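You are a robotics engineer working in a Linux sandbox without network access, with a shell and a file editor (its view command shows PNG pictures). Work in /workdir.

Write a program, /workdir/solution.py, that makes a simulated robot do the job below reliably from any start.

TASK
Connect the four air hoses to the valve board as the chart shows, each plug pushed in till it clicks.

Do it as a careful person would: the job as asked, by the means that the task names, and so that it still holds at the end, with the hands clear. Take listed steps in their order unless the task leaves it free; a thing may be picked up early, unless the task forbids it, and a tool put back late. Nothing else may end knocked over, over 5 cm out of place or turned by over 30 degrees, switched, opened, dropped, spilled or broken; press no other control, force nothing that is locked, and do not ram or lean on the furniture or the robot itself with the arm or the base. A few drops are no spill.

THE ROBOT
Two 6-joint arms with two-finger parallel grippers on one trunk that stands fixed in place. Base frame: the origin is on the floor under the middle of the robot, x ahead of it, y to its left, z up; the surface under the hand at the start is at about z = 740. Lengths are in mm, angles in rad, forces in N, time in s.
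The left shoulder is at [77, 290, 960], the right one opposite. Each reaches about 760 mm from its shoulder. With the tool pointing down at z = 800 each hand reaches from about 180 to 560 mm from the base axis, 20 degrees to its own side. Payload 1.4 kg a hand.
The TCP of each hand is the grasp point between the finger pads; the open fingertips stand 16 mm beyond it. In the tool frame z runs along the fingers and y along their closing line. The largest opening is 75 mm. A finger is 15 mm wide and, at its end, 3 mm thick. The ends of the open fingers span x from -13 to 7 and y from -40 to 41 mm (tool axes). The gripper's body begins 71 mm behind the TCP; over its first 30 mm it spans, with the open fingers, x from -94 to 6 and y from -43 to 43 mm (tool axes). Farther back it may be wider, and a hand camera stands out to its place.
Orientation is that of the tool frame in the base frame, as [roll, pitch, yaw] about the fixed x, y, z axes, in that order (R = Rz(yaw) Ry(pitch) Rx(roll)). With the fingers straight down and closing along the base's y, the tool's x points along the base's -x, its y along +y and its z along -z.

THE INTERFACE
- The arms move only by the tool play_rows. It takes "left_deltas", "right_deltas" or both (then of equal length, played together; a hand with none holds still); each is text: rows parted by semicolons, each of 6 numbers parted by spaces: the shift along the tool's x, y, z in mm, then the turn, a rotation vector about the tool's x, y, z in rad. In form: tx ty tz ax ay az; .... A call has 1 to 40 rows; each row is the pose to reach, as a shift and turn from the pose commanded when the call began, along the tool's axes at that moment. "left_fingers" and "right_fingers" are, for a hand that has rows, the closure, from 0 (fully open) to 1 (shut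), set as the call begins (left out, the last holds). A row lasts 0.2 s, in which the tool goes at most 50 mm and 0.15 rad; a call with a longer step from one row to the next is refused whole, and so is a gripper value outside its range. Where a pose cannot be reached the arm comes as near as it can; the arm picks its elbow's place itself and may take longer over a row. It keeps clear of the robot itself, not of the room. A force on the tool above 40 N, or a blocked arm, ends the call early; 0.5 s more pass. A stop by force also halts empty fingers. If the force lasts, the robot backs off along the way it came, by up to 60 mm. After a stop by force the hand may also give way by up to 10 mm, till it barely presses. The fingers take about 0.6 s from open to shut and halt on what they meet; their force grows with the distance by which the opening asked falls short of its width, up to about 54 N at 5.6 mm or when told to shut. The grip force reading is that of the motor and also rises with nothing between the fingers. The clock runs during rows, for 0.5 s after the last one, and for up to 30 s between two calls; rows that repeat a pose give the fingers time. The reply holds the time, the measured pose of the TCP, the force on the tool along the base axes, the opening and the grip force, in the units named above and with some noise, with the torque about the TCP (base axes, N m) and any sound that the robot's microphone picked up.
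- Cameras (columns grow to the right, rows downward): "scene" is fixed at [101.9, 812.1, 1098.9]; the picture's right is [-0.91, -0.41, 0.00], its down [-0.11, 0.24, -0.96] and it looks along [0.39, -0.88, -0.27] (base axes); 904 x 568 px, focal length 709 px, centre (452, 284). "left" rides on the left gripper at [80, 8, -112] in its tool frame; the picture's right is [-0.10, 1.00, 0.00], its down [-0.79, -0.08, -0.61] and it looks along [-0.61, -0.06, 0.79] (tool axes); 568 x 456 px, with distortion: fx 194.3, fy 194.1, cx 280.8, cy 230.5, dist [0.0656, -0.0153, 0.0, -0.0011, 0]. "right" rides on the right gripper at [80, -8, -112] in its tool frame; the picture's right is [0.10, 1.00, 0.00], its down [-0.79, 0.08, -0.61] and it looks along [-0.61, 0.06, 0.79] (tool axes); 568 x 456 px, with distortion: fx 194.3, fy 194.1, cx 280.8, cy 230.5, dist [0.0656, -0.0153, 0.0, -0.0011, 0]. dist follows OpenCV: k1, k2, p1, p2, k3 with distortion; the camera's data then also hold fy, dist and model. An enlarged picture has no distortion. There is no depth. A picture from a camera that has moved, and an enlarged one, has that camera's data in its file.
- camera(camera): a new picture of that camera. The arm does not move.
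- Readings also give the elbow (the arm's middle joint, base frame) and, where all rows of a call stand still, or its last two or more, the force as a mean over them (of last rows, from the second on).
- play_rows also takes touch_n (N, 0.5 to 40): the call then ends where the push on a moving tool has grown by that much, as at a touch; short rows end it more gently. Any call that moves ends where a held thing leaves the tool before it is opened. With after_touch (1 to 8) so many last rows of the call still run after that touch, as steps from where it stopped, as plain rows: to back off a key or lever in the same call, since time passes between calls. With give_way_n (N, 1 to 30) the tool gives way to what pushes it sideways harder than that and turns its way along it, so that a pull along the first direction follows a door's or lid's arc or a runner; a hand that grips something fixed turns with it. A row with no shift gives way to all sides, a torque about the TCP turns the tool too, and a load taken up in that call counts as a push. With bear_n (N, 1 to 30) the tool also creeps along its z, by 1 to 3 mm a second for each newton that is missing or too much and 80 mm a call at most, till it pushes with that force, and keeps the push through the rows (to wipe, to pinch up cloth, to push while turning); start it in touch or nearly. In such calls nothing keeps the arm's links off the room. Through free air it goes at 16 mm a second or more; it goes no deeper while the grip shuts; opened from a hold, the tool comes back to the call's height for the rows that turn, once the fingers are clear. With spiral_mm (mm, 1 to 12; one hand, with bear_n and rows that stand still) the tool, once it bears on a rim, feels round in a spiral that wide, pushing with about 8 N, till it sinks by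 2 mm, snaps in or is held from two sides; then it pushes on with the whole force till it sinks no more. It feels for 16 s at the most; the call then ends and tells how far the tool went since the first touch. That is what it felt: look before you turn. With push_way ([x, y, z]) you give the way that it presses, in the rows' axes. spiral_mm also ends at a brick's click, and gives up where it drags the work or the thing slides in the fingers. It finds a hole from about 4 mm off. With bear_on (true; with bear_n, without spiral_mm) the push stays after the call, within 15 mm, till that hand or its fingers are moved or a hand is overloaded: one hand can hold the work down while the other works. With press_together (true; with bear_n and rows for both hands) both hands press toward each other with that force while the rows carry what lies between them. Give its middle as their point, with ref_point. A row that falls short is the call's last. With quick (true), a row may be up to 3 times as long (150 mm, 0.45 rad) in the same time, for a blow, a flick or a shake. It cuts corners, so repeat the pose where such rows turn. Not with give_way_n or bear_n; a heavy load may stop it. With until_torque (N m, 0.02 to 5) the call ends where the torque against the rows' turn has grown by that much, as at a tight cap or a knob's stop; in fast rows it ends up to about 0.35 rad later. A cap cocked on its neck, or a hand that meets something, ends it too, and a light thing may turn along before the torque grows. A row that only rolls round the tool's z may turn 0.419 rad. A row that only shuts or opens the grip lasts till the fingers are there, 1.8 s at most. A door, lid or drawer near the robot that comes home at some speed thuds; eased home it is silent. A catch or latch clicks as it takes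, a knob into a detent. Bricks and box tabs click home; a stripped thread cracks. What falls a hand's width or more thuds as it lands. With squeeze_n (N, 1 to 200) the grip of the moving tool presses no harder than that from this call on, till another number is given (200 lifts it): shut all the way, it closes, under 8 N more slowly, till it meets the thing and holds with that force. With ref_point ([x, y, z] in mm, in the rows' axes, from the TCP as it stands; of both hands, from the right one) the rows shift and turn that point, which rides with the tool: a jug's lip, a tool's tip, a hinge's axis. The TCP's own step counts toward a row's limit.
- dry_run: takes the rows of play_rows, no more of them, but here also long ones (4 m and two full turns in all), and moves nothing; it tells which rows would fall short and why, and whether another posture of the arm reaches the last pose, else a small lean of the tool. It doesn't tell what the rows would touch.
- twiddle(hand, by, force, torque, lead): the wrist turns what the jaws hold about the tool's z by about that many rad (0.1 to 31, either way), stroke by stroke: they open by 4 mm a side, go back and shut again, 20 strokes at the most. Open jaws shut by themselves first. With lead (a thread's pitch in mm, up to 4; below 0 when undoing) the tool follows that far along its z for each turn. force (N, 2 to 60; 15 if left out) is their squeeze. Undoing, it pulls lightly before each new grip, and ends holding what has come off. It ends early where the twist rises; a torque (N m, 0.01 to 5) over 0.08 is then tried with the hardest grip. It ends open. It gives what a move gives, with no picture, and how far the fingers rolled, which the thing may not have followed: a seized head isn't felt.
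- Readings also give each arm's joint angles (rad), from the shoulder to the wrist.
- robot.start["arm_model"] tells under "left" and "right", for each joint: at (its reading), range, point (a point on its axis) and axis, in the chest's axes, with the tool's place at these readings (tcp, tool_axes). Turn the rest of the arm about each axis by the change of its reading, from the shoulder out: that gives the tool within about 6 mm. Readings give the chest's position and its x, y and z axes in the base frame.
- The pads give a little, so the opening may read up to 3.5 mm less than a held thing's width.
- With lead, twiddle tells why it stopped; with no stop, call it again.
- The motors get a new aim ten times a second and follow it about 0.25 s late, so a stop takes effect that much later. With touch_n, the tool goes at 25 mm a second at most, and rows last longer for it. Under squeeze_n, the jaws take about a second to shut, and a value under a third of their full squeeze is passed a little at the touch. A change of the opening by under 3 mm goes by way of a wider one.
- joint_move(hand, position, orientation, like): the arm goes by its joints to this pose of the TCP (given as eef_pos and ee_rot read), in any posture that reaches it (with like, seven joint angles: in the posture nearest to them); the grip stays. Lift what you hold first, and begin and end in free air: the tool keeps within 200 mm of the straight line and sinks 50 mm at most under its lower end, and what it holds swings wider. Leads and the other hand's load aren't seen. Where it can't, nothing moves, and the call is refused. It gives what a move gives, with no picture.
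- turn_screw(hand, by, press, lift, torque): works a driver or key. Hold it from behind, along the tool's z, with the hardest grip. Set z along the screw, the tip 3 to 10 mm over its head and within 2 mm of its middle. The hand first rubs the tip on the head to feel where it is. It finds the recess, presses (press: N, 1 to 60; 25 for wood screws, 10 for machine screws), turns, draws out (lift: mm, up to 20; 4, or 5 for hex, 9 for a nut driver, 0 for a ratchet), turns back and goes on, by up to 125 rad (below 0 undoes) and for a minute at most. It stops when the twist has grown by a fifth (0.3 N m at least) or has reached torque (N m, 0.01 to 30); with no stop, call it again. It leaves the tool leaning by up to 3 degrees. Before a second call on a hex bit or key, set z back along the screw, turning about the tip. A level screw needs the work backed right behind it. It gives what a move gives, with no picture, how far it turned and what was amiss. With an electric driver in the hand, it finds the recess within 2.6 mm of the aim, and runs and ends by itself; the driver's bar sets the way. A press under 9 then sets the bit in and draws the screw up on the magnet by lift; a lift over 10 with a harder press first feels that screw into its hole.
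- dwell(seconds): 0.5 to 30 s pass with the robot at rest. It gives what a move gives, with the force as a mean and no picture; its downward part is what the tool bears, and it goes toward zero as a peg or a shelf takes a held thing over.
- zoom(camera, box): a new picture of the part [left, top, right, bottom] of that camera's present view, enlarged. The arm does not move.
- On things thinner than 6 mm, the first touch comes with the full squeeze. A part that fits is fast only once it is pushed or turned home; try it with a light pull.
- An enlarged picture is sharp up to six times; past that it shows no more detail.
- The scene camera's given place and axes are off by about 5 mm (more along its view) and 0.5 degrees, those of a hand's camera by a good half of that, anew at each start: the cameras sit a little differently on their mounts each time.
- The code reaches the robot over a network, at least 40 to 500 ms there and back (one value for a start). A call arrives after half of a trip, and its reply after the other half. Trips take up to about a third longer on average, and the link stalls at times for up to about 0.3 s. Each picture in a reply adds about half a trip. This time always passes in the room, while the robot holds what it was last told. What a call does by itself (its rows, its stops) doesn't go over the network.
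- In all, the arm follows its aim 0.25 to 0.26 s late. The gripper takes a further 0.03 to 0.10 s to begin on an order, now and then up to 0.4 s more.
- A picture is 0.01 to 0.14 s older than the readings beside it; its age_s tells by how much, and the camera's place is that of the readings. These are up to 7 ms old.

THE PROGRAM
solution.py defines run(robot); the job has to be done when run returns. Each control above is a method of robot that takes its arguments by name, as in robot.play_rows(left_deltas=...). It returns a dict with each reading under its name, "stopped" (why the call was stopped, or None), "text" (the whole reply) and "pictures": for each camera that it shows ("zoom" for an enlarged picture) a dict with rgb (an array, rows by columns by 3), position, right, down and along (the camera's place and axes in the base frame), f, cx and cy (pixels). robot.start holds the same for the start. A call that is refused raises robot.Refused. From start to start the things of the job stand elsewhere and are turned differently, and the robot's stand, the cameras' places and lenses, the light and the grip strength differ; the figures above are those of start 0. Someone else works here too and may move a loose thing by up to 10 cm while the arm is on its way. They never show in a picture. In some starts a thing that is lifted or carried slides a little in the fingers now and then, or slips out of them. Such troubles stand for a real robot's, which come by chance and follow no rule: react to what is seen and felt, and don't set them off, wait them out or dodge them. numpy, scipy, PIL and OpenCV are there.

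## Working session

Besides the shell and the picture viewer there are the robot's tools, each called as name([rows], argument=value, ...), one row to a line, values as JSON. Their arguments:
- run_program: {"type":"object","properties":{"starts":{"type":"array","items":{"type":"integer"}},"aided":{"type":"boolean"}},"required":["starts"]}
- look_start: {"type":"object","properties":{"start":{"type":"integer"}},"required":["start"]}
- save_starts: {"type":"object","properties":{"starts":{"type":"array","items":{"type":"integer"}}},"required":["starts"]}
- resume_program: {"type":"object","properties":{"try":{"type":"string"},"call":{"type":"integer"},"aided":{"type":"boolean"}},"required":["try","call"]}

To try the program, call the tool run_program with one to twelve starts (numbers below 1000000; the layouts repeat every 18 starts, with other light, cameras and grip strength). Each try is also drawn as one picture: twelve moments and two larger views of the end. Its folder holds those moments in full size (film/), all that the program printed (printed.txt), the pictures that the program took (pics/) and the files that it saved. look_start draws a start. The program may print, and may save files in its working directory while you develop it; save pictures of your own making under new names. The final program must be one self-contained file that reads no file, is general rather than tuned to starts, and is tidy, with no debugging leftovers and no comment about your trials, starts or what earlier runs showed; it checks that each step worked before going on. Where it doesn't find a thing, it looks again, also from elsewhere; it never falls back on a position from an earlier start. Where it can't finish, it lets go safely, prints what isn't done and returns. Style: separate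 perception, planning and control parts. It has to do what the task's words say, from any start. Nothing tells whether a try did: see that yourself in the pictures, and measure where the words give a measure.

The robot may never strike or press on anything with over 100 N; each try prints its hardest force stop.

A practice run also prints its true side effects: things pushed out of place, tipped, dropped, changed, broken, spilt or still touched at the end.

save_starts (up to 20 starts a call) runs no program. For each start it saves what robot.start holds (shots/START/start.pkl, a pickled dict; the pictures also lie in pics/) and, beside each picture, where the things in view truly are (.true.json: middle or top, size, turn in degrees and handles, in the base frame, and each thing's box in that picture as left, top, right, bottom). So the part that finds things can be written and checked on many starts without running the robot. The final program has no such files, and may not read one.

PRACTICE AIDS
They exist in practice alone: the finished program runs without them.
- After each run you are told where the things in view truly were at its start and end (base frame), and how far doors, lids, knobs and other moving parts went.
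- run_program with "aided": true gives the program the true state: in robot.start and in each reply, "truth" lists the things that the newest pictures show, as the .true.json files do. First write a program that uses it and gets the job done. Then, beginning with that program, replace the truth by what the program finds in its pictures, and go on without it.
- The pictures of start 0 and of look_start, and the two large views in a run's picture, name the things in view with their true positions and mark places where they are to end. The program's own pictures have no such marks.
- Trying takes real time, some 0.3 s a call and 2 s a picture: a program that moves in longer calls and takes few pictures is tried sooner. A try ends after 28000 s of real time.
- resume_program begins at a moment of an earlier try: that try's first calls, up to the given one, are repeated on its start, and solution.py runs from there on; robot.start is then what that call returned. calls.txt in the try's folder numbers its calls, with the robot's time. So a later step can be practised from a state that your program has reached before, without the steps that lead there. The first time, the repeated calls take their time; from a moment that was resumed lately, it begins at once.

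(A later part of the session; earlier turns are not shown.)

View /workdir/tmp/a.png

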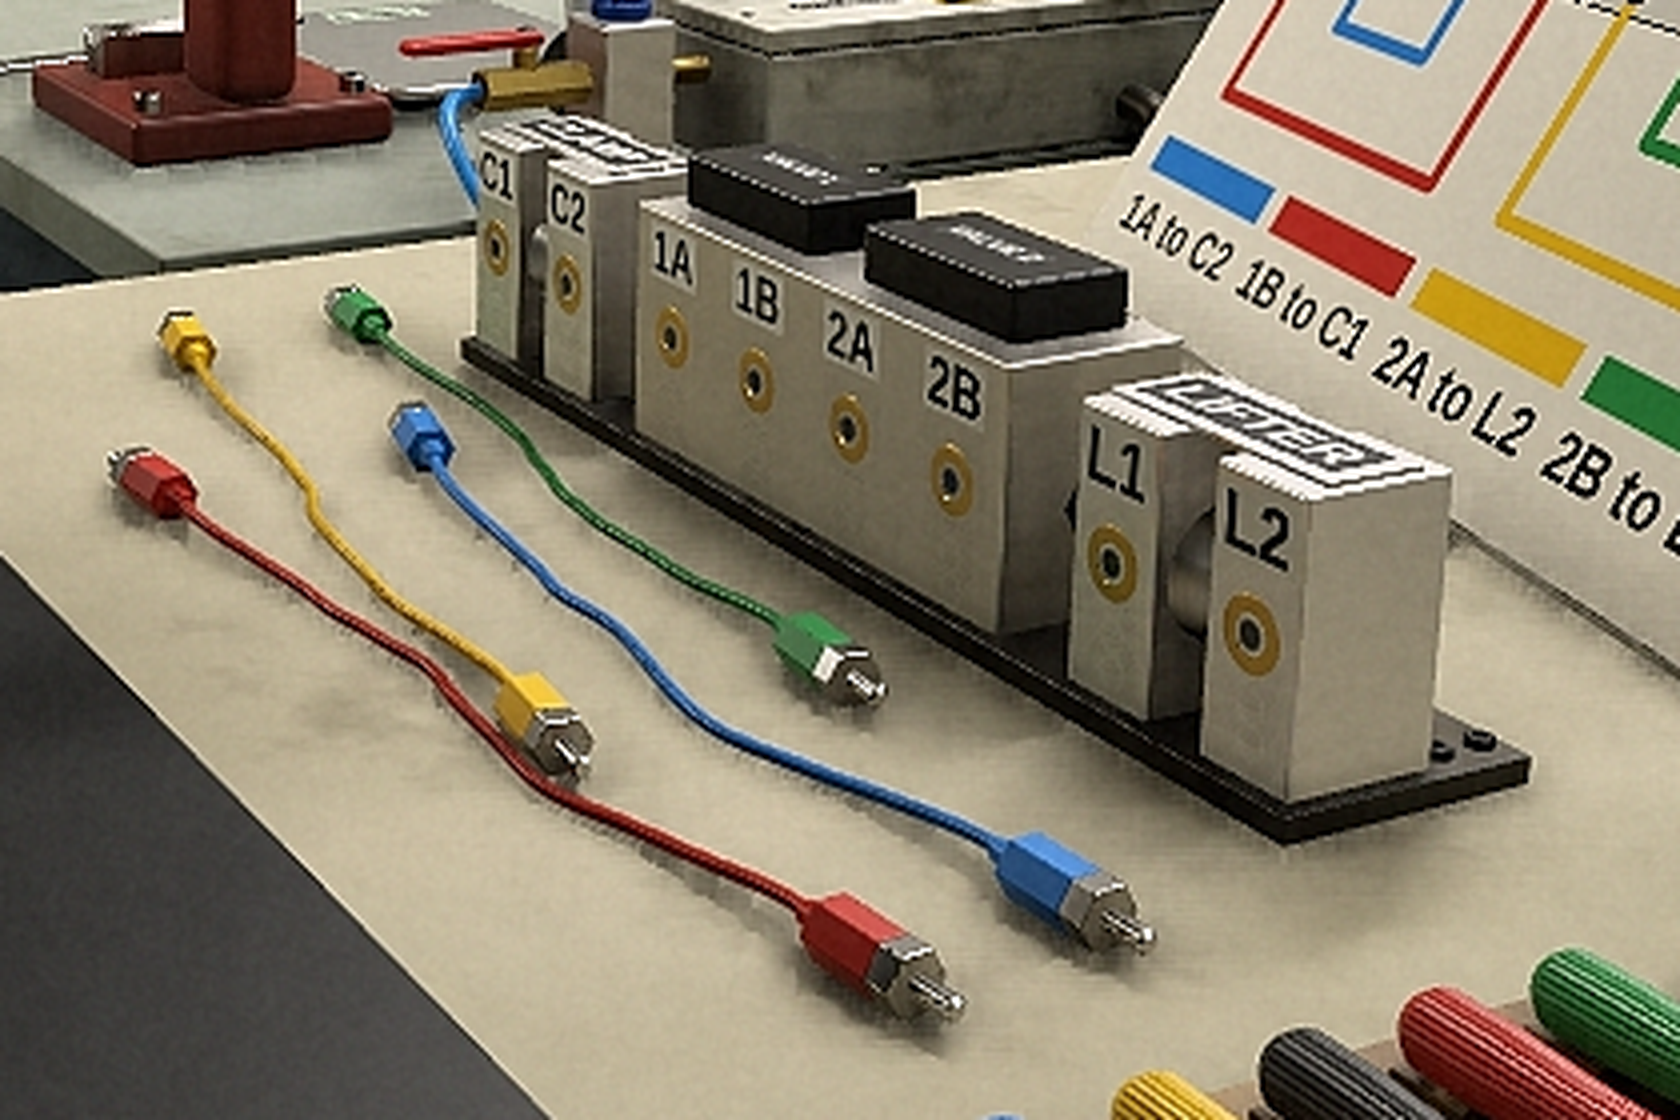

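View /workdir/tmp/b.png

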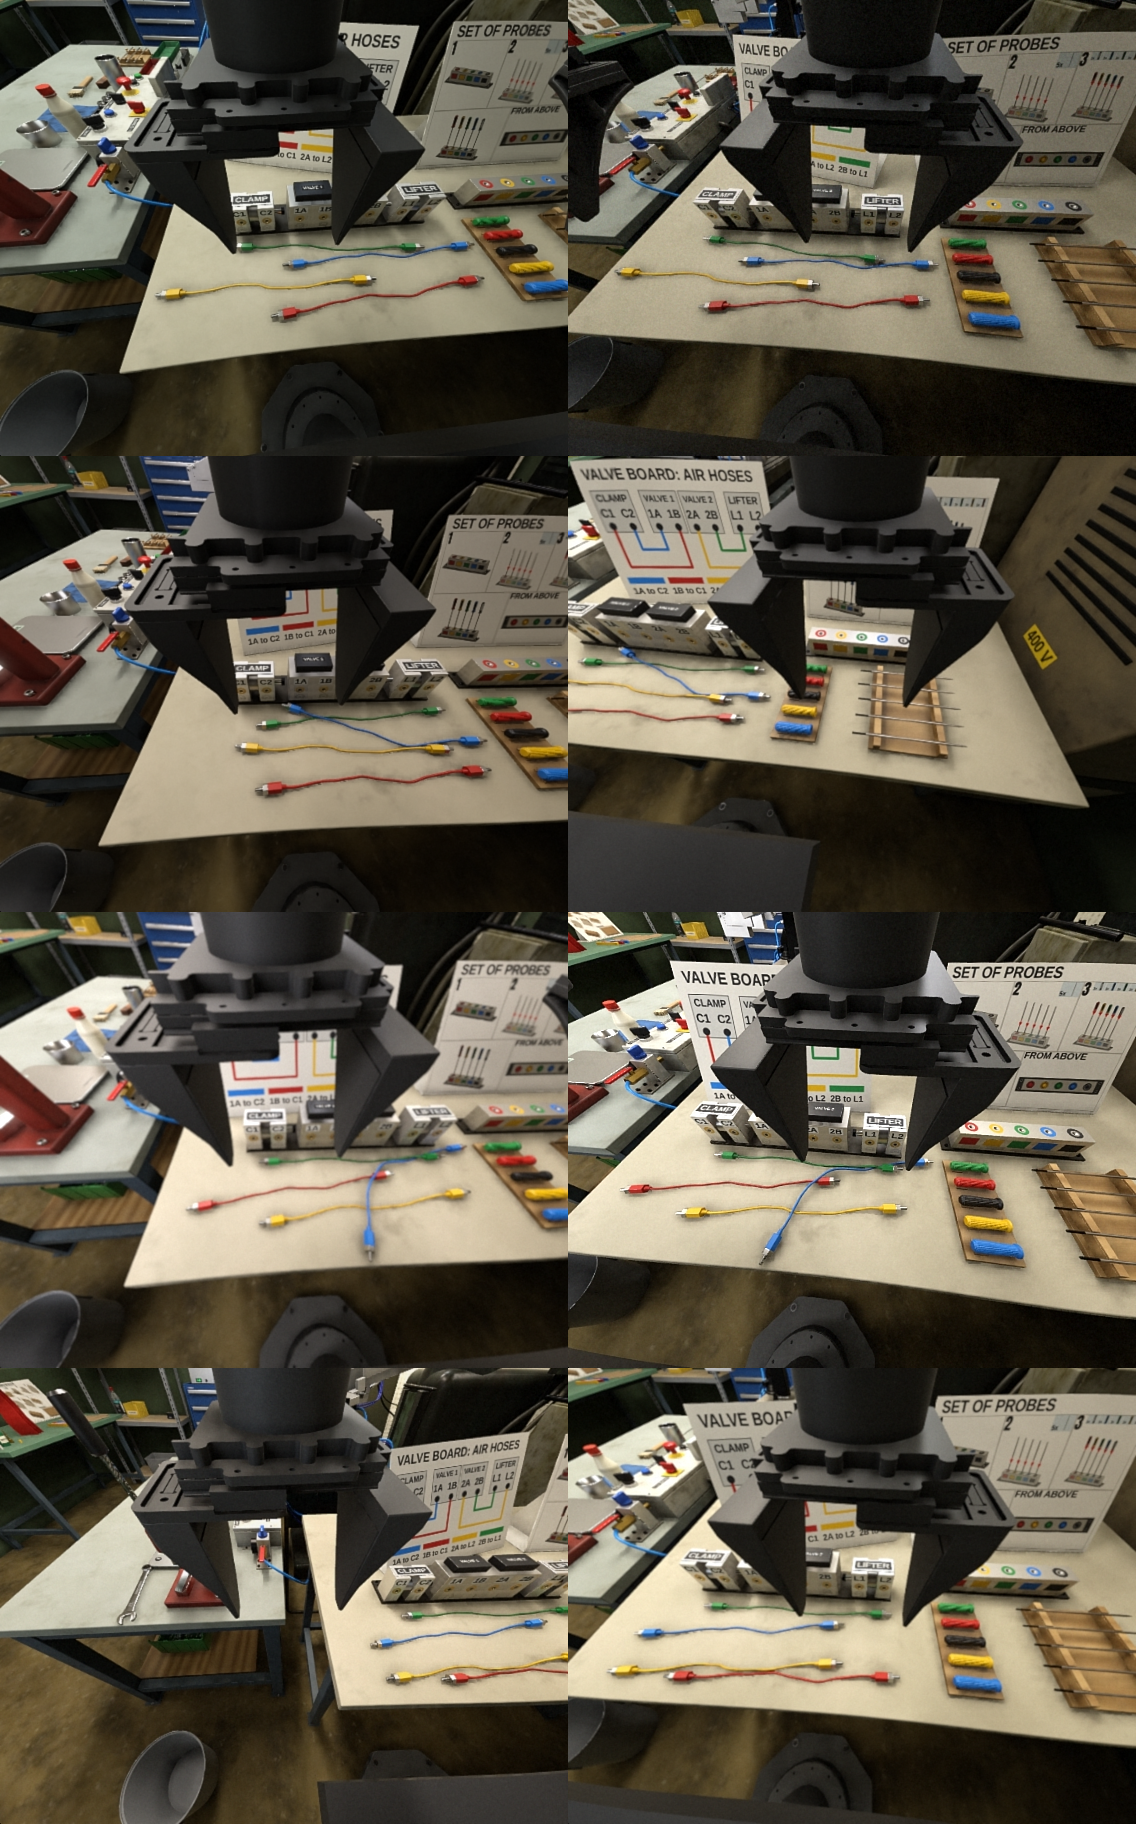

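```bash
mkdir -p /workdir/dev && cd /workdir/dev && cat > base.py <<'EOF'
import pickle, time, os
import numpy as np, cv2
from scipy.spatial.transform import Rotation as Rot

def rotv(v): return Rot.from_rotvec(np.asarray(v, float)).as_matrix()
def logR(R): return Rot.from_matrix(R).as_rotvec()
def rpy(a): return Rot.from_euler('xyz', a).as_matrix()
DOWN = np.array([[-1., 0, 0], [0, 1, 0], [0, 0, -1]])
def toolR(heading, lean, side=0.0):
    return rotv([0, 0, heading]) @ rotv([side, 0, 0]) @ rotv([0, -lean, 0]) @ DOWN
J = [0, 1, 3, 4, 5, 6]
class Kin:
    def __init__(s, start, hand):
        m = start['arm_model'][hand]
        C = np.array(start['chest axes']).T; c = np.array(start['chest position'])
        s.q0 = np.array(m['at'])[J]; s.lim = np.array(m['range'])[J]
        s.pt = np.array(m['point'])[J] @ C.T + c
        s.ax = np.array(m['axis'])[J] @ C.T
        s.ax /= np.linalg.norm(s.ax, axis=1)[:, None]
        s.p0 = C @ np.array(m['tcp']) + c
        s.R0 = Rot.from_matrix(C @ np.array(m['tool_axes']).T).as_matrix()
    def fk(s, q, jac=False):
        R = np.eye(3); t = np.zeros(3); A = []; P = []
        for i in range(6):
            A.append(R @ s.ax[i]); P.append(R @ s.pt[i] + t)
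            Ri = cv2.Rodrigues(s.ax[i] * (q[i] - s.q0[i]))[0]
            t = t + R @ (s.pt[i] - Ri @ s.pt[i]); R = R @ Ri
        p = R @ s.p0 + t; Rt = R @ s.R0
        if not jac: return p, Rt
        A = np.array(A); P = np.array(P)
        return p, Rt, np.vstack([np.cross(A, p - P).T, A.T]), P
    def ik(s, p, R, q=None, margin=0.0, n=60):
        q = (s.q0 if q is None else q).copy()
        W = np.array([1, 1, 1, 200, 200, 200.])
        for _ in range(n):
            pp, RR, Jc, _P = s.fk(q, True)
            e = np.r_[p - pp, cv2.Rodrigues(R @ RR.T)[0].ravel()] * W
            if np.abs(e).max() < 0.05: break
            Jw = Jc * W[:, None]
            dq = np.linalg.solve(Jw.T @ Jw + 100 * np.eye(6), Jw.T @ e)
            dq *= min(1, 0.4 / np.abs(dq).max())
            q = np.clip(q + dq, s.lim[:, 0] + margin, s.lim[:, 1] - margin)
        return q, np.linalg.norm(e)
EOF
cat > reach.py <<'EOF'
from base import *
st=pickle.load(open('../shots/0/start.pkl','rb'))
k=Kin(st,'left')
print(k.fk(k.q0))
np.set_printoptions(precision=2,suppress=True)
for lean in (0,20,30,40):
    print('lean',lean,' left arm: feasible headings')
    for x in (280,360,440):
        s=''
        for y in (-300,-200,-100,0,100,200,300):
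            ok=[]
            q=None
            for h in range(-180,181,10):
                R=toolR(np.radians(h),np.radians(lean)); best=9
                az=-np.arctan2(y-300,x-60)
                q0=np.array([az,0.8,1.6,0.8,1.57,np.clip(az+np.radians(h),-2,2)])
                q,e=k.ik(np.array([x,y,755.]),R,q0,0.04)
                if e<0.5: ok.append(h)
            s+= f' y={y}:[{min(ok)},{max(ok)}]({len(ok)})' if ok else f' y={y}:none'
        print(' x',x,s)
for lean in (30,40,50):
  for y in (-200,-150,-100,0,100,150,200):
    q,e=k.ik(np.array([460,y,780.]),toolR(0,np.radians(lean)),np.array([0.5,0.8,1.6,0.8,1.57,0.5])); print(lean,y,q,round(e,1))
EOF
python3 reach.py
```

```text
(array([310.84736, 118.27564, 996.6    ]), array([[-0.99989269,  0.01460782,  0.00110313],
       [ 0.01459237,  0.99981019, -0.01290922],
       [-0.0012915 , -0.01289174, -0.99991606]]))
lean 0  left arm: feasible headings
 x 280  y=-300:none y=-200:[-180,50](3) y=-100:[-180,50](24) y=0:[-170,60](24) y=100:[-160,80](25) y=200:[-140,100](25) y=300:[-120,120](25)
 x 360  y=-300:none y=-200:none y=-100:[-170,60](16) y=0:[-160,70](24) y=100:[-150,80](24) y=200:[-140,100](25) y=300:[-120,120](25)
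 x 440  y=-300:none y=-200:none y=-100:[-160,70](2) y=0:[-150,80](24) y=100:[-140,90](24) y=200:[-130,100](24) y=300:[-120,120](25)
lean 20  left arm: feasible headings
 x 280  y=-300:none y=-200:[-140,0](15) y=-100:[-170,50](23) y=0:[-160,50](22) y=100:[-150,60](22) y=200:[-130,80](22) y=300:[-110,110](23)
 x 360  y=-300:none y=-200:none y=-100:[-160,50](22) y=0:[-150,60](22) y=100:[-140,70](22) y=200:[-130,90](23) y=300:[-110,110](23)
 x 440  y=-300:none y=-200:none y=-100:[-110,10](13) y=0:[-150,70](23) y=100:[-140,80](23) y=200:[-120,90](22) y=300:[-110,110](23)
lean 30  left arm: feasible headings
 x 280  y=-300:none y=-200:[-140,10](16) y=-100:[-160,40](21) y=0:[-160,50](22) y=100:[-140,60](21) y=200:[-120,70](20) y=300:[-100,100](21)
 x 360  y=-300:none y=-200:[-110,-10](11) y=-100:[-160,50](22) y=0:[-150,60](22) y=100:[-130,70](21) y=200:[-120,80](21) y=300:[-100,100](21)
 x 440  y=-300:none y=-200:none y=-100:[-120,20](15) y=0:[-140,60](21) y=100:[-130,70](21) y=200:[-120,90](22) y=300:[-100,100](21)
lean 40  left arm: feasible headings
 x 280  y=-300:[-100,-40](7) y=-200:[-140,10](16) y=-100:[-160,40](21) y=0:[-150,40](20) y=100:[-130,50](19) y=200:[-110,60](18) y=300:[-90,90](14)
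 x 360  y=-300:none y=-200:[-120,0](13) y=-100:[-150,40](20) y=0:[-140,50](20) y=100:[-130,60](20) y=200:[-110,70](19) y=300:[-90,90](19)
 x 440  y=-300:none y=-200:[-90,-20](8) y=-100:[-120,30](16) y=0:[-140,60](21) y=100:[-120,70](20) y=200:[-110,80](20) y=300:[-90,90](19)
30 -200 [0.95 1.58 0.03 1.15 1.99 0.87] 47.0
30 -150 [0.9  1.57 0.03 1.18 1.97 0.83] 14.0
30 -100 [0.84 1.15 0.86 0.76 1.95 0.77] 0.0
30 0 [0.7  0.83 1.49 0.4  1.9  0.63] 0.0
30 100 [0.51 0.64 1.85 0.18 1.82 0.45] 0.0
30 150 [0.4  0.58 1.97 0.1  1.77 0.35] 0.0
30 200 [0.27 0.53 2.06 0.04 1.71 0.24] 0.0
40 -200 [0.99 1.54 0.15 0.99 2.13 0.85] 28.1
40 -150 [0.94 1.28 0.66 0.74 2.12 0.81] 0.1
40 -100 [0.89 1.04 1.15 0.46 2.09 0.75] 0.0
40 0 [0.74 0.77 1.69 0.13 2.02 0.61] 0.0
40 100 [ 0.55  0.59  2.03 -0.1   1.91  0.44] 0.0
40 150 [ 0.43  0.53  2.16 -0.2   1.84  0.34] 0.0
40 200 [ 0.3   0.48  2.25 -0.26  1.76  0.23] 0.0
50 -200 [1.03 1.46 0.37 0.74 2.28 0.81] 7.1
50 -150 [0.98 1.16 0.98 0.41 2.26 0.77] 0.0
50 -100 [0.93 0.98 1.36 0.18 2.23 0.71] 0.0
50 0 [ 0.78  0.74  1.85 -0.15  2.14  0.57] 0.0
50 100 [ 0.59  0.58  2.19 -0.41  2.01  0.4 ] 0.0
50 150 [ 0.46  0.53  2.32 -0.52  1.92  0.31] 0.0
50 200 [ 0.32  0.49  2.41 -0.6   1.81  0.21] 0.0
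```

```bash
cd /workdir/dev && cat > ctl0.py <<'EOF'
class Bot:
    def __init__(s, robot):
        s.r = robot; s.last = robot.start; s.log = []; s.n = 0
        s.cmd = {h: s.pose(h) for h in ('left', 'right')}
    def pose(s, h):
        return np.array(s.last[h + '_eef_pos']), rpy(s.last[h + '_ee_rot'])
    def keep(s, tag, r):
        s.n += 1
        if 'left_eef_pos' in r: s.last = r
        s.log.append((tag, r)); return r
    def rows(s, h, p, R, step=30., astep=0.12, hold=0):
        p0, R0 = s.cmd[h]
        d = R0.T @ (p - p0); a = logR(R0.T @ R)
        n = max(1, int(np.ceil(max(np.linalg.norm(d) / step, np.linalg.norm(a) / astep))))
        rows = [np.r_[d, a] * (i + 1) / n for i in range(n)] + [np.r_[d, a]] * hold
        return '; '.join(' '.join('%.4f' % v for v in r) for r in rows)
    def go(s, h, p, R, fingers=None, step=30., hold=0, **kw):
        p = np.array(p, float)
        a = {h + '_deltas': s.rows(h, p, R, step, hold=hold)}
        if fingers is not None: a[h + '_fingers'] = fingers
        r = s.keep(('go', h, p, R), s.r.play_rows(**a, **kw)); s.cmd[h] = (p, R)
        pm, Rm = s.pose(h)
        print(s.n, h, 'cmd', p.round(1), 'err', (pm - p).round(1), np.degrees(logR(Rm @ R.T)).round(2), 'F', r[h + '_contact_force'], 'gap', r[h + '_finger_gap'], r['stopped'], 't', r['clock'], list(r.get('pictures', {})))
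        return r
    def cam(s, c, tag=''): return s.keep(('cam', c, tag), s.r.camera(camera=c))
    def zoom(s, c, box, tag=''): return s.keep(('zoom', c, tag, box), s.r.zoom(camera=c, box=[int(v) for v in box]))
    def save(s): pickle.dump(s.log, open('log.pkl', 'wb'))
EOF
cat > e1.py <<'EOF'
def run(robot):
    print(os.getcwd(), [a for a in dir(robot) if not a.startswith('_')])
    b = Bot(robot); d = np.radians
    b.keep('start', robot.start)
    r = b.zoom('scene', [400, 40, 700, 230]); print(r['text']); print({k: (v.shape if k == 'rgb' else v) for k, v in r['pictures']['zoom'].items()})
    r = b.go('right', [300, -330, 990], toolR(0, 0)); print(r['text'])
    b.go('left', [360, 60, 900], toolR(0, d(30)))
    r = b.go('left', [380, 20, 830], toolR(0, d(35)))
    r = b.cam('left'); print(r['text'])
    r = b.zoom('left', [140, 115, 424, 343]); print(r['text']); print({k: (v.shape if k == 'rgb' else v) for k, v in r['pictures']['zoom'].items()})
    b.cam('scene')
    b.go('left', [380, 20, 830], toolR(0, d(35)), fingers=0.77, hold=4)
    b.cam('left')
    b.zoom('left', [210, 170, 352, 284])
    b.go('left', [380, 20, 830], toolR(0, d(35)), fingers=1.0, hold=4)
    b.zoom('left', [210, 170, 352, 284])
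    p = np.array([380, 20, 830.])
    for ax in range(3):
        for sgn in (1, -1, -1, 1):
            for i in range(4):
                p[ax] += sgn * 1.5
                b.go('left', p, toolR(0, d(35)))
    b.save()
EOF
cat base.py ctl0.py e1.py > ../solution.py
```

```text
(no output)
```

run_program(starts=[0], aided=true)

```text
start 0: the program ran to its end; ended at 61 s after 60 calls; force stops 0; side effects: none; picture: runs/003_start0/film.png
truly, at the start (base frame, mm): blue air hose middle [399.0, -84.0, 743.0]; blue hose plug middle [392.0, 97.0, 747.0], turned 84.0 degrees; blue hose plug middle [406.0, -264.0, 747.0], turned 81.0 degrees; red air hose middle [318.0, -56.0, 743.0]; red hose plug middle [302.0, 124.0, 747.0], turned 97.0 degrees; red hose plug middle [335.0, -235.0, 747.0], turned 78.0 degrees; yellow air hose middle [353.0, 144.0, 743.0]; yellow hose plug middle [356.0, 325.0, 747.0], turned 79.0 degrees; yellow hose plug middle [350.0, -36.0, 747.0], turned 78.0 degrees; green air hose middle [425.0, 19.0, 743.0]; green hose plug middle [439.0, 199.0, 747.0], turned 71.0 degrees; green hose plug middle [410.0, -161.0, 747.0], turned 83.0 degrees; blue handle middle [311.0, -345.0, 757.0], turned 84.0 degrees; yellow handle middle [347.0, -345.0, 757.0], turned 84.0 degrees; black handle middle [383.0, -345.0, 757.0], turned 84.0 degrees; handle board middle [383.0, -345.0, 745.0], turned -90.0 degrees
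truly, at the end (base frame, mm): blue air hose middle [399.0, -84.0, 743.0]; blue hose plug middle [392.0, 97.0, 747.0], turned 84.0 degrees; blue hose plug middle [406.0, -264.0, 747.0], turned 81.0 degrees; red air hose middle [318.0, -56.0, 743.0]; red hose plug middle [302.0, 124.0, 747.0], turned 97.0 degrees; red hose plug middle [335.0, -235.0, 747.0], turned 78.0 degrees; yellow air hose middle [353.0, 144.0, 743.0]; yellow hose plug middle [356.0, 325.0, 747.0], turned 79.0 degrees; yellow hose plug middle [350.0, -36.0, 747.0], turned 78.0 degrees; green air hose middle [425.0, 19.0, 743.0]; green hose plug middle [439.0, 199.0, 747.0], turned 71.0 degrees; green hose plug middle [410.0, -161.0, 747.0], turned 83.0 degrees; blue handle middle [311.0, -345.0, 757.0], turned 84.0 degrees; yellow handle middle [347.0, -345.0, 757.0], turned 84.0 degrees; black handle middle [383.0, -345.0, 757.0], turned 84.0 degrees; handle board middle [383.0, -345.0, 745.0], turned -90.0 degrees
 []
40 left cmd [380.   15.5 830. ] err [-2.3  3.5  2.4] [-0.5   0.51 -0.55] F [-2.7, 4.6, 1.1] gap 0.0 None t 39.8 []
41 left cmd [380.  14. 830.] err [-2.4  3.9  2.2] [-0.5   0.51 -0.44] F [-2.8, 4.6, 1.0] gap 0.0 None t 40.8 []
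42 left cmd [380.   15.5 830. ] err [-2.4  2.3  2.3] [-0.5   0.51 -0.44] F [-2.3, 3.2, 0.8] gap 0.0 None t 41.8 []
43 left cmd [380.  17. 830.] err [-2.3  0.8  2.4] [-0.59  0.51 -0.5 ] F [-1.6, 1.4, 0.1] gap 0.0 None t 42.8 []
44 left cmd [380.   18.5 830. ] err [-1.6 -0.2  2.3] [-0.5   0.39 -0.32] F [-0.6, 0.2, 0.2] gap 0.0 None t 43.8 []
45 left cmd [380.  20. 830.] err [-1.2 -1.2  2.4] [-0.5   0.39 -0.26] F [0.0, -0.2, 0.4] gap 0.0 None t 44.8 []
46 left cmd [380.   20.  831.5] err [-1.3 -1.3  0.9] [-0.5   0.39 -0.32] F [0.2, -0.1, 0.5] gap 0.0 None t 45.8 []
47 left cmd [380.  20. 833.] err [-1.  -0.9 -0.4] [-0.5   0.39 -0.26] F [-0.1, 0.3, 0.9] gap 0.0 None t 46.8 []
48 left cmd [380.   20.  834.5] err [-1.3 -1.3 -1.9] [-0.5   0.39 -0.32] F [-0.7, 1.4, -0.4] gap 0.0 None t 47.8 []
49 left cmd [380.  20. 836.] err [-0.9 -0.9 -3.2] [-0.5   0.39 -0.26] F [-1.0, -0.3, -1.5] gap 0.0 None t 48.8 []
50 left cmd [380.   20.  834.5] err [-1.1 -1.1 -1.7] [-0.55  0.39 -0.29] F [0.6, 0.4, 0.0] gap 0.0 None t 49.9 []
51 left cmd [380.  20. 833.] err [-1.2 -1.2 -0.3] [-0.55  0.39 -0.29] F [0.1, -0.6, 0.1] gap 0.0 None t 50.9 []
52 left cmd [380.   20.  831.5] err [-0.9 -0.9  1.1] [-0.5   0.39 -0.26] F [-0.4, 0.2, 0.4] gap 0.0 None t 51.9 []
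53 left cmd [380.  20. 830.] err [-1.2 -1.2  2.5] [-0.5   0.39 -0.32] F [-0.5, 0.6, 1.2] gap 0.0 None t 52.9 []
54 left cmd [380.   20.  828.5] err [-1.  -1.   3.8] [-0.5   0.39 -0.26] F [0.2, 1.1, 0.2] gap 0.0 None t 53.9 []
55 left cmd [380.  20. 827.] err [-1.3 -1.3  5.3] [-0.5   0.39 -0.32] F [0.3, 0.4, 1.2] gap 0.0 None t 54.9 []
56 left cmd [380.   20.  825.5] err [-0.7 -1.1  6.8] [-0.55  0.39 -0.29] F [0.1, 0.8, 1.6] gap 0.0 None t 55.9 []
57 left cmd [380.  20. 824.] err [-0.3 -2.2  8.4] [-0.73  0.22 -0.19] F [-0.2, 0.6, 1.8] gap 0.0 None t 56.9 []
58 left cmd [380.   20.  825.5] err [-0.1 -2.3  6.8] [-0.83  0.22 -0.26] F [-0.9, -0.4, 1.3] gap 0.0 None t 57.9 []
59 left cmd [380.  20. 827.] err [-0.1 -2.2  5.4] [-0.83  0.22 -0.26] F [-0.4, 0.0, 0.3] gap 0.0 None t 59.0 []
60 left cmd [380.   20.  828.5] err [-0.1 -2.1  3.9] [-0.83  0.22 -0.26] F [0.4, 0.8, 0.9] gap 0.0 None t 60.0 []
61 left cmd [380.  20. 830.] err [-0.1 -2.   2.4] [-0.73  0.22 -0.19] F [-1.2, 0.4, 0.3] gap 0.0 None t 61.0 []
```

```bash
cd /workdir/runs/003_start0; ls . pics film; cut -c1-400 printed.txt | head -150; head -20 calls.txt | cut -c1-200
```

```text
.:
calls.txt
film
film.png
log.pkl
pics
printed.txt
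solution.py

film:
00_0s.png
01_6s.png
02_7s.png
03_18s.png
04_24s.png
05_29s.png
06_35s.png
07_40s.png
08_45s.png
09_55s.png
10_60s.png
11_61s.png

pics:
000_left.json
000_left.png
000_right.json
000_right.png
000_scene.json
000_scene.png
001_zoom.json
001_zoom.png
006_left.json
006_left.png
007_zoom.json
007_zoom.png
008_scene.json
008_scene.png
010_left.json
010_left.png
011_zoom.json
011_zoom.png
014_zoom.json
014_zoom.png
/workdir/runs/003_start0 ['Refused', 'start']
2.99 times; it has an f, cx and cy of its own
{'position': array([ 101.9,  812.1, 1098.9]), 'right': array([-0.9133, -0.4073,  0.    ]), 'down': array([-0.108 ,  0.2421, -0.9642]), 'along': array([ 0.3927, -0.8806, -0.2651]), 'f': 2119.3, 'cx': 159.0, 'cy': 729.4, 'age_s': 0.086, 'rgb': (568, 904, 3)}
3 right cmd [ 300. -330.  990.] err [-0.9  3.6  0.1] [ 0.1   0.69 -1.52] F [1.5, -0.1, 1.0] gap 75.1 None t 2.5 []
clock: 2.5
left_eef_pos: [310.9, 118.2, 996.7]
left_ee_rot: [-3.128, 0.002, 3.128]
left_contact_force: [-0.4, -0.1, -0.5]
left_ft_torque: [0.0, 0.0, 0.01]
left_finger_gap: 75.1
left_gripper_force: 0.0
left_joint angles: [0.55, 0.283, 0.0, 1.435, 1.415, 1.56, 0.534]
left_elbow: [140.0, 251.1, 1213.9]
right_eef_pos: [299.1, -326.4, 990.1]
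right_ee_rot: [3.14, -0.012, 3.115]
right_contact_force: [1.5, -0.1, 1.0]
right_ft_torque: [0.09, 0.03, -0.06]
right_finger_gap: 75.1
right_gripper_force: 0.1
right_joint angles: [-0.096, 0.059, 0.0, 1.726, 1.368, 1.571, -0.072]
right_elbow: [94.9, -303.0, 1224.1]
right joints allow a turn about the tool's z of: [2.269, -2.094]
chest position: [-0.1, -0.0, 959.9]
chest axes: [[1.0, 0.0, 0.0], [0.0, 1.0, 0.0], [0.0, 0.0, 1.0]]
4 left cmd [360.  60. 900.] err [-3.3  1.4  0.6] [ 0.35  1.98 -0.71] F [2.4, -2.5, 0.8] gap 75.1 None t 4.5 []
5 left cmd [380.  20. 830.] err [-4.   3.7  5.4] [ 0.28  1.48 -0.88] F [0.8, 0.0, -0.3] gap 75.1 None t 5.9 []
taken
2.03 times; it has an f, cx and cy of its own
{'position': array([251.1,  31.1, 882.9]), 'right': array([0.0914, 0.9945, 0.0512]), 'down': array([ 0.2977, -0.0763,  0.9516]), 'along': array([ 0.9503, -0.0717, -0.3031]), 'f': 393.5, 'cx': 281.0, 'cy': 229.3, 'age_s': 0.039, 'rgb': (453, 568, 3)}
9 left cmd [380.  20. 830.] err [ 0.9 -0.1  7.6] [-0.64 -0.01 -0.54] F [1.6, 0.6, 0.8] gap 17.1 None t 9.4 []
12 left cmd [380.  20. 830.] err [ 0.7 -0.2  7.3] [-0.64 -0.01 -0.48] F [-0.1, 0.6, 1.3] gap 0.0 None t 12.2 []
14 left cmd [381.5  20.  830. ] err [-0.7  0.   7.1] [-0.69  0.11 -0.51] F [-1.6, 1.3, 0.7] gap 0.0 None t 13.6 []
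15 left cmd [383.  20. 830.] err [-1.9  0.9  5.4] [-0.5   0.22 -0.44] F [-2.1, 2.3, 0.3] gap 0.0 None t 14.6 []
16 left cmd [384.5  20.  830. ] err [-3.   1.9  4.2] [-0.31  0.28 -0.31] F [-3.0, 2.1, 1.0] gap 0.0 None t 15.7 []
17 left cmd [386.  20. 830.] err [-4.3  2.3  3.7] [-0.31  0.39 -0.31] F [-2.9, 2.8, 0.1] gap 0.0 None t 16.7 []
18 left cmd [384.5  20.  830. ] err [-3.2  1.6  3.7] [-0.31  0.39 -0.31] F [-2.7, 2.1, 1.9] gap 0.0 None t 17.7 []
19 left cmd [383.  20. 830.] err [-1.9  1.3  3.9] [-0.36  0.34 -0.45] F [-2.0, 1.9, 1.4] gap 0.0 None t 18.7 []
20 left cmd [381.5  20.  830. ] err [-0.8  0.8  3.9] [-0.36  0.34 -0.45] F [0.0, 1.4, 0.5] gap 0.0 None t 19.7 []
21 left cmd [380.  20. 830.] err [0.6 0.7 3.9] [-0.36  0.34 -0.45] F [-0.7, 0.2, -0.1] gap 0.0 None t 20.6 []
22 left cmd [378.5  20.  830. ] err [1.8 0.3 4. ] [-0.4   0.34 -0.6 ] F [0.7, -0.5, 0.5] gap 0.0 None t 21.6 []
23 left cmd [377.  20. 830.] err [2.9 0.4 3.7] [-0.4   0.39 -0.49] F [1.5, -0.2, 1.2] gap 0.0 None t 22.7 []
24 left cmd [375.5  20.  830. ] err [2.8 0.2 2.6] [-0.31  0.51 -0.42] F [2.0, -1.5, 2.0] gap 0.0 None t 23.7 []
25 left cmd [374.  20. 830.] err [2.5 0.2 1.5] [-0.26  0.68 -0.5 ] F [2.8, -0.9, -0.1] gap 0.0 None t 24.7 []
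26 left cmd [375.5  20.  830. ] err [0.8 0.1 1.3] [-0.26  0.68 -0.5 ] F [0.6, -0.1, 0.5] gap 0.0 None t 25.7 []
27 left cmd [377.  20. 830.] err [-0.7  0.2  1.2] [-0.26  0.68 -0.5 ] F [0.1, -0.1, 0.6] gap 0.0 None t 26.7 []
28 left cmd [378.5  20.  830. ] err [-2.1  0.4  1.1] [-0.26  0.68 -0.5 ] F [0.0, 0.6, -0.1] gap 0.0 None t 27.8 []
29 left cmd [380.  20. 830.] err [-3.4  0.7  1.1] [-0.26  0.68 -0.5 ] F [-1.0, 1.9, 0.6] gap 0.0 None t 28.8 []
30 left cmd [380.   21.5 830. ] err [-2.6  0.1  1. ] [-0.26  0.68 -0.39] F [-0.5, 1.0, 0.3] gap 0.0 None t 29.7 []
31 left cmd [380.  23. 830.] err [-2.2 -1.   1. ] [-0.26  0.74 -0.27] F [-0.8, 0.1, -0.2] gap 0.0 None t 30.7 []
32 left cmd [380.   24.5 830. ] err [-2.2 -2.2  1.2] [-0.26  0.74 -0.27] F [0.5, -0.6, 0.5] gap 0.0 None t 31.8 []
33 left cmd [380.  26. 830.] err [-2.1 -3.5  1.3] [-0.26  0.74 -0.27] F [0.7, -1.8, 1.1] gap 0.0 None t 32.7 []
34 left cmd [380.   24.5 830. ] err [-2.1 -2.1  1.2] [-0.26  0.74 -0.27] F [1.0, -1.3, 0.6] gap 0.0 None t 33.7 []
35 left cmd [380.  23. 830.] err [-2.2 -0.7  1.2] [-0.26  0.74 -0.27] F [0.1, -1.0, 0.9] gap 0.0 None t 34.8 []
36 left cmd [380.   21.5 830. ] err [-2.3  0.7  1.1] [-0.26  0.74 -0.27] F [0.0, 0.6, 0.6] gap 0.0 None t 35.8 []
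37 left cmd [380.  20. 830.] err [-3.1  1.4  1.1] [-0.26  0.74 -0.39] F [-1.2, 0.8, 0.4] gap 0.0 None t 36.8 []
38 left cmd [380.   18.5 830. ] err [-3.2  2.6  1.1] [-0.26  0.74 -0.39] F [-1.9, 3.7, 1.1] gap 0.0 None t 37.8 []
39 left cmd [380.  17. 830.] err [-3.3  3.4  0.8] [-0.26  0.74 -0.5 ] F [-2.7, 3.4, 0.7] gap 0.0 None t 38.8 []
40 left cmd [380.   15.5 830. ] err [-2.3  3.5  2.4] [-0.5   0.51 -0.55] F [-2.7, 4.6, 1.1] gap 0.0 None t 39.8 []
41 left cmd [380.  14. 830.] err [-2.4  3.9  2.2] [-0.5   0.51 -0.44] F [-2.8, 4.6, 1.0] gap 0.0 None t 40.8 []
42 left cmd [380.   15.5 830. ] err [-2.4  2.3  2.3] [-0.5   0.51 -0.44] F [-2.3, 3.2, 0.8] gap 0.0 None t 41.8 []
43 left cmd [380.  17. 830.] err [-2.3  0.8  2.4] [-0.59  0.51 -0.5 ] F [-1.6, 1.4, 0.1] gap 0.0 None t 42.8 []
44 left cmd [380.   18.5 830. ] err [-1.6 -0.2  2.3] [-0.5   0.39 -0.32] F [-0.6, 0.2, 0.2] gap 0.0 None t 43.8 []
45 left cmd [380.  20. 830.] err [-1.2 -1.2  2.4] [-0.5   0.39 -0.26] F [0.0, -0.2, 0.4] gap 0.0 None t 44.8 []
46 left cmd [380.   20.  831.5] err [-1.3 -1.3  0.9] [-0.5   0.39 -0.32] F [0.2, -0.1, 0.5] gap 0.0 None t 45.8 []
47 left cmd [380.  20. 833.] err [-1.  -0.9 -0.4] [-0.5   0.39 -0.26] F [-0.1, 0.3, 0.9] gap 0.0 None t 46.8 []
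48 left cmd [380.   20.  834.5] err [-1.3 -1.3 -1.9] [-0.5   0.39 -0.32] F [-0.7, 1.4, -0.4] gap 0.0 None t 47.8 []
49 left cmd [380.  20. 836.] err [-0.9 -0.9 -3.2] [-0.5   0.39 -0.26] F [-1.0, -0.3, -1.5] gap 0.0 None t 48.8 []
50 left cmd [380.   20.  834.5] err [-1.1 -1.1 -1.7] [-0.55  0.39 -0.29] F [0.6, 0.4, 0.0] gap 0.0 None t 49.9 []
51 left cmd [380.  20. 833.] err [-1.2 -1.2 -0.3] [-0.55  0.39 -0.29] F [0.1, -0.6, 0.1] gap 0.0 None t 50.9 []
52 left cmd [380.   20.  831.5] err [-0.9 -0.9  1.1] [-0.5   0.39 -0.26] F [-0.4, 0.2, 0.4] gap 0.0 None t 51.9 []
53 left cmd [380.  20. 830.] err [-1.2 -1.2  2.5] [-0.5   0.39 -0.32] F [-0.5, 0.6, 1.2] gap 0.0 None t 52.9 []
54 left cmd [380.   20.  828.5] err [-1.  -1.   3.8] [-0.5   0.39 -0.26] F [0.2, 1.1, 0.2] gap 0.0 None t 53.9 []
55 left cmd [380.  20. 827.] err [-1.3 -1.3  5.3] [-0.5   0.39 -0.32] F [0.3, 0.4, 1.2] gap 0.0 None t 54.9 []
56 left cmd [380.   20.  825.5] err [-0.7 -1.1  6.8] [-0.55  0.39 -0.29] F [0.1, 0.8, 1.6] gap 0.0 None t 55.9 []
57 left cmd [380.  20. 824.] err [-0.3 -2.2  8.4] [-0.73  0.22 -0.19] F [-0.2, 0.6, 1.8] gap 0.0 None t 56.9 []
58 left cmd [380.   20.  825.5] err [-0.1 -2.3  6.8] [-0.83  0.22 -0.26] F [-0.9, -0.4, 1.3] gap 0.0 None t 57.9 []
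59 left cmd [380.  20. 827.] err [-0.1 -2.2  5.4] [-0.83  0.22 -0.26] F [-0.4, 0.0, 0.3] gap 0.0 None t 59.0 []
60 left cmd [380.   20.  828.5] err [-0.1 -2.1  3.9] [-0.83  0.22 -0.26] F [0.4, 0.8, 0.9] gap 0.0 None t 60.0 []
61 left cmd [380.  20. 830.] err [-0.1 -2.   2.4] [-0.73  0.22 -0.19] F [-1.2, 0.4, 0.3] gap 0.0 None t 61.0 []
1 0.2 s zoom
2 2.5 s play_rows
3 4.5 s play_rows
4 5.9 s play_rows
5 6.2 s camera
6 6.6 s zoom
7 7.0 s camera
8 9.4 s play_rows
9 9.6 s camera
10 10.1 s zoom
11 12.2 s play_rows
12 12.5 s zoom
13 13.6 s play_rows
14 14.6 s play_rows
15 15.7 s play_rows
16 16.7 s play_rows
17 17.7 s play_rows
18 18.7 s play_rows
19 19.7 s play_rows
20 20.6 s play_rows
```

```bash
cd /workdir/runs/003_start0; cat > /workdir/dev/mont.py <<'EOF'
import sys, numpy as np
from PIL import Image
def mont(out, items, cols=2, h=None):
    ims=[]
    for it in items:
        if isinstance(it,str):
            rot=it.endswith('@'); im=Image.open(it.rstrip('@')).convert('RGB')
            if rot: im=im.rotate(180)
        else: im=Image.fromarray(np.ascontiguousarray(it))
        if h: im=im.resize((int(im.width*h/im.height),h),Image.LANCZOS)
        ims.append(im)
    rows=[ims[i:i+cols] for i in range(0,len(ims),cols)]
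    W=max(sum(i.width for i in r) for r in rows); H=sum(max(i.height for i in r) for r in rows)
    o=Image.new('RGB',(W,H)); y=0
    for r in rows:
        x=0
        for i in r: o.paste(i,(x,y)); x+=i.width
        y+=max(i.height for i in r)
    o.save(out)
if __name__=='__main__':
    mont('/workdir/tmp/m.png',sys.argv[3:],int(sys.argv[1]),int(sys.argv[2]) or None)
EOF
cd pics; python3 /workdir/dev/mont.py 3 0 006_left.png@ 007_zoom.png@ 010_left.png@ 011_zoom.png@ 014_zoom.png@ ; cp /workdir/tmp/m.png /workdir/tmp/a.png;  python3 /workdir/dev/mont.py 2 0 001_zoom.png 008_scene.png
```

```text
(no output)
```

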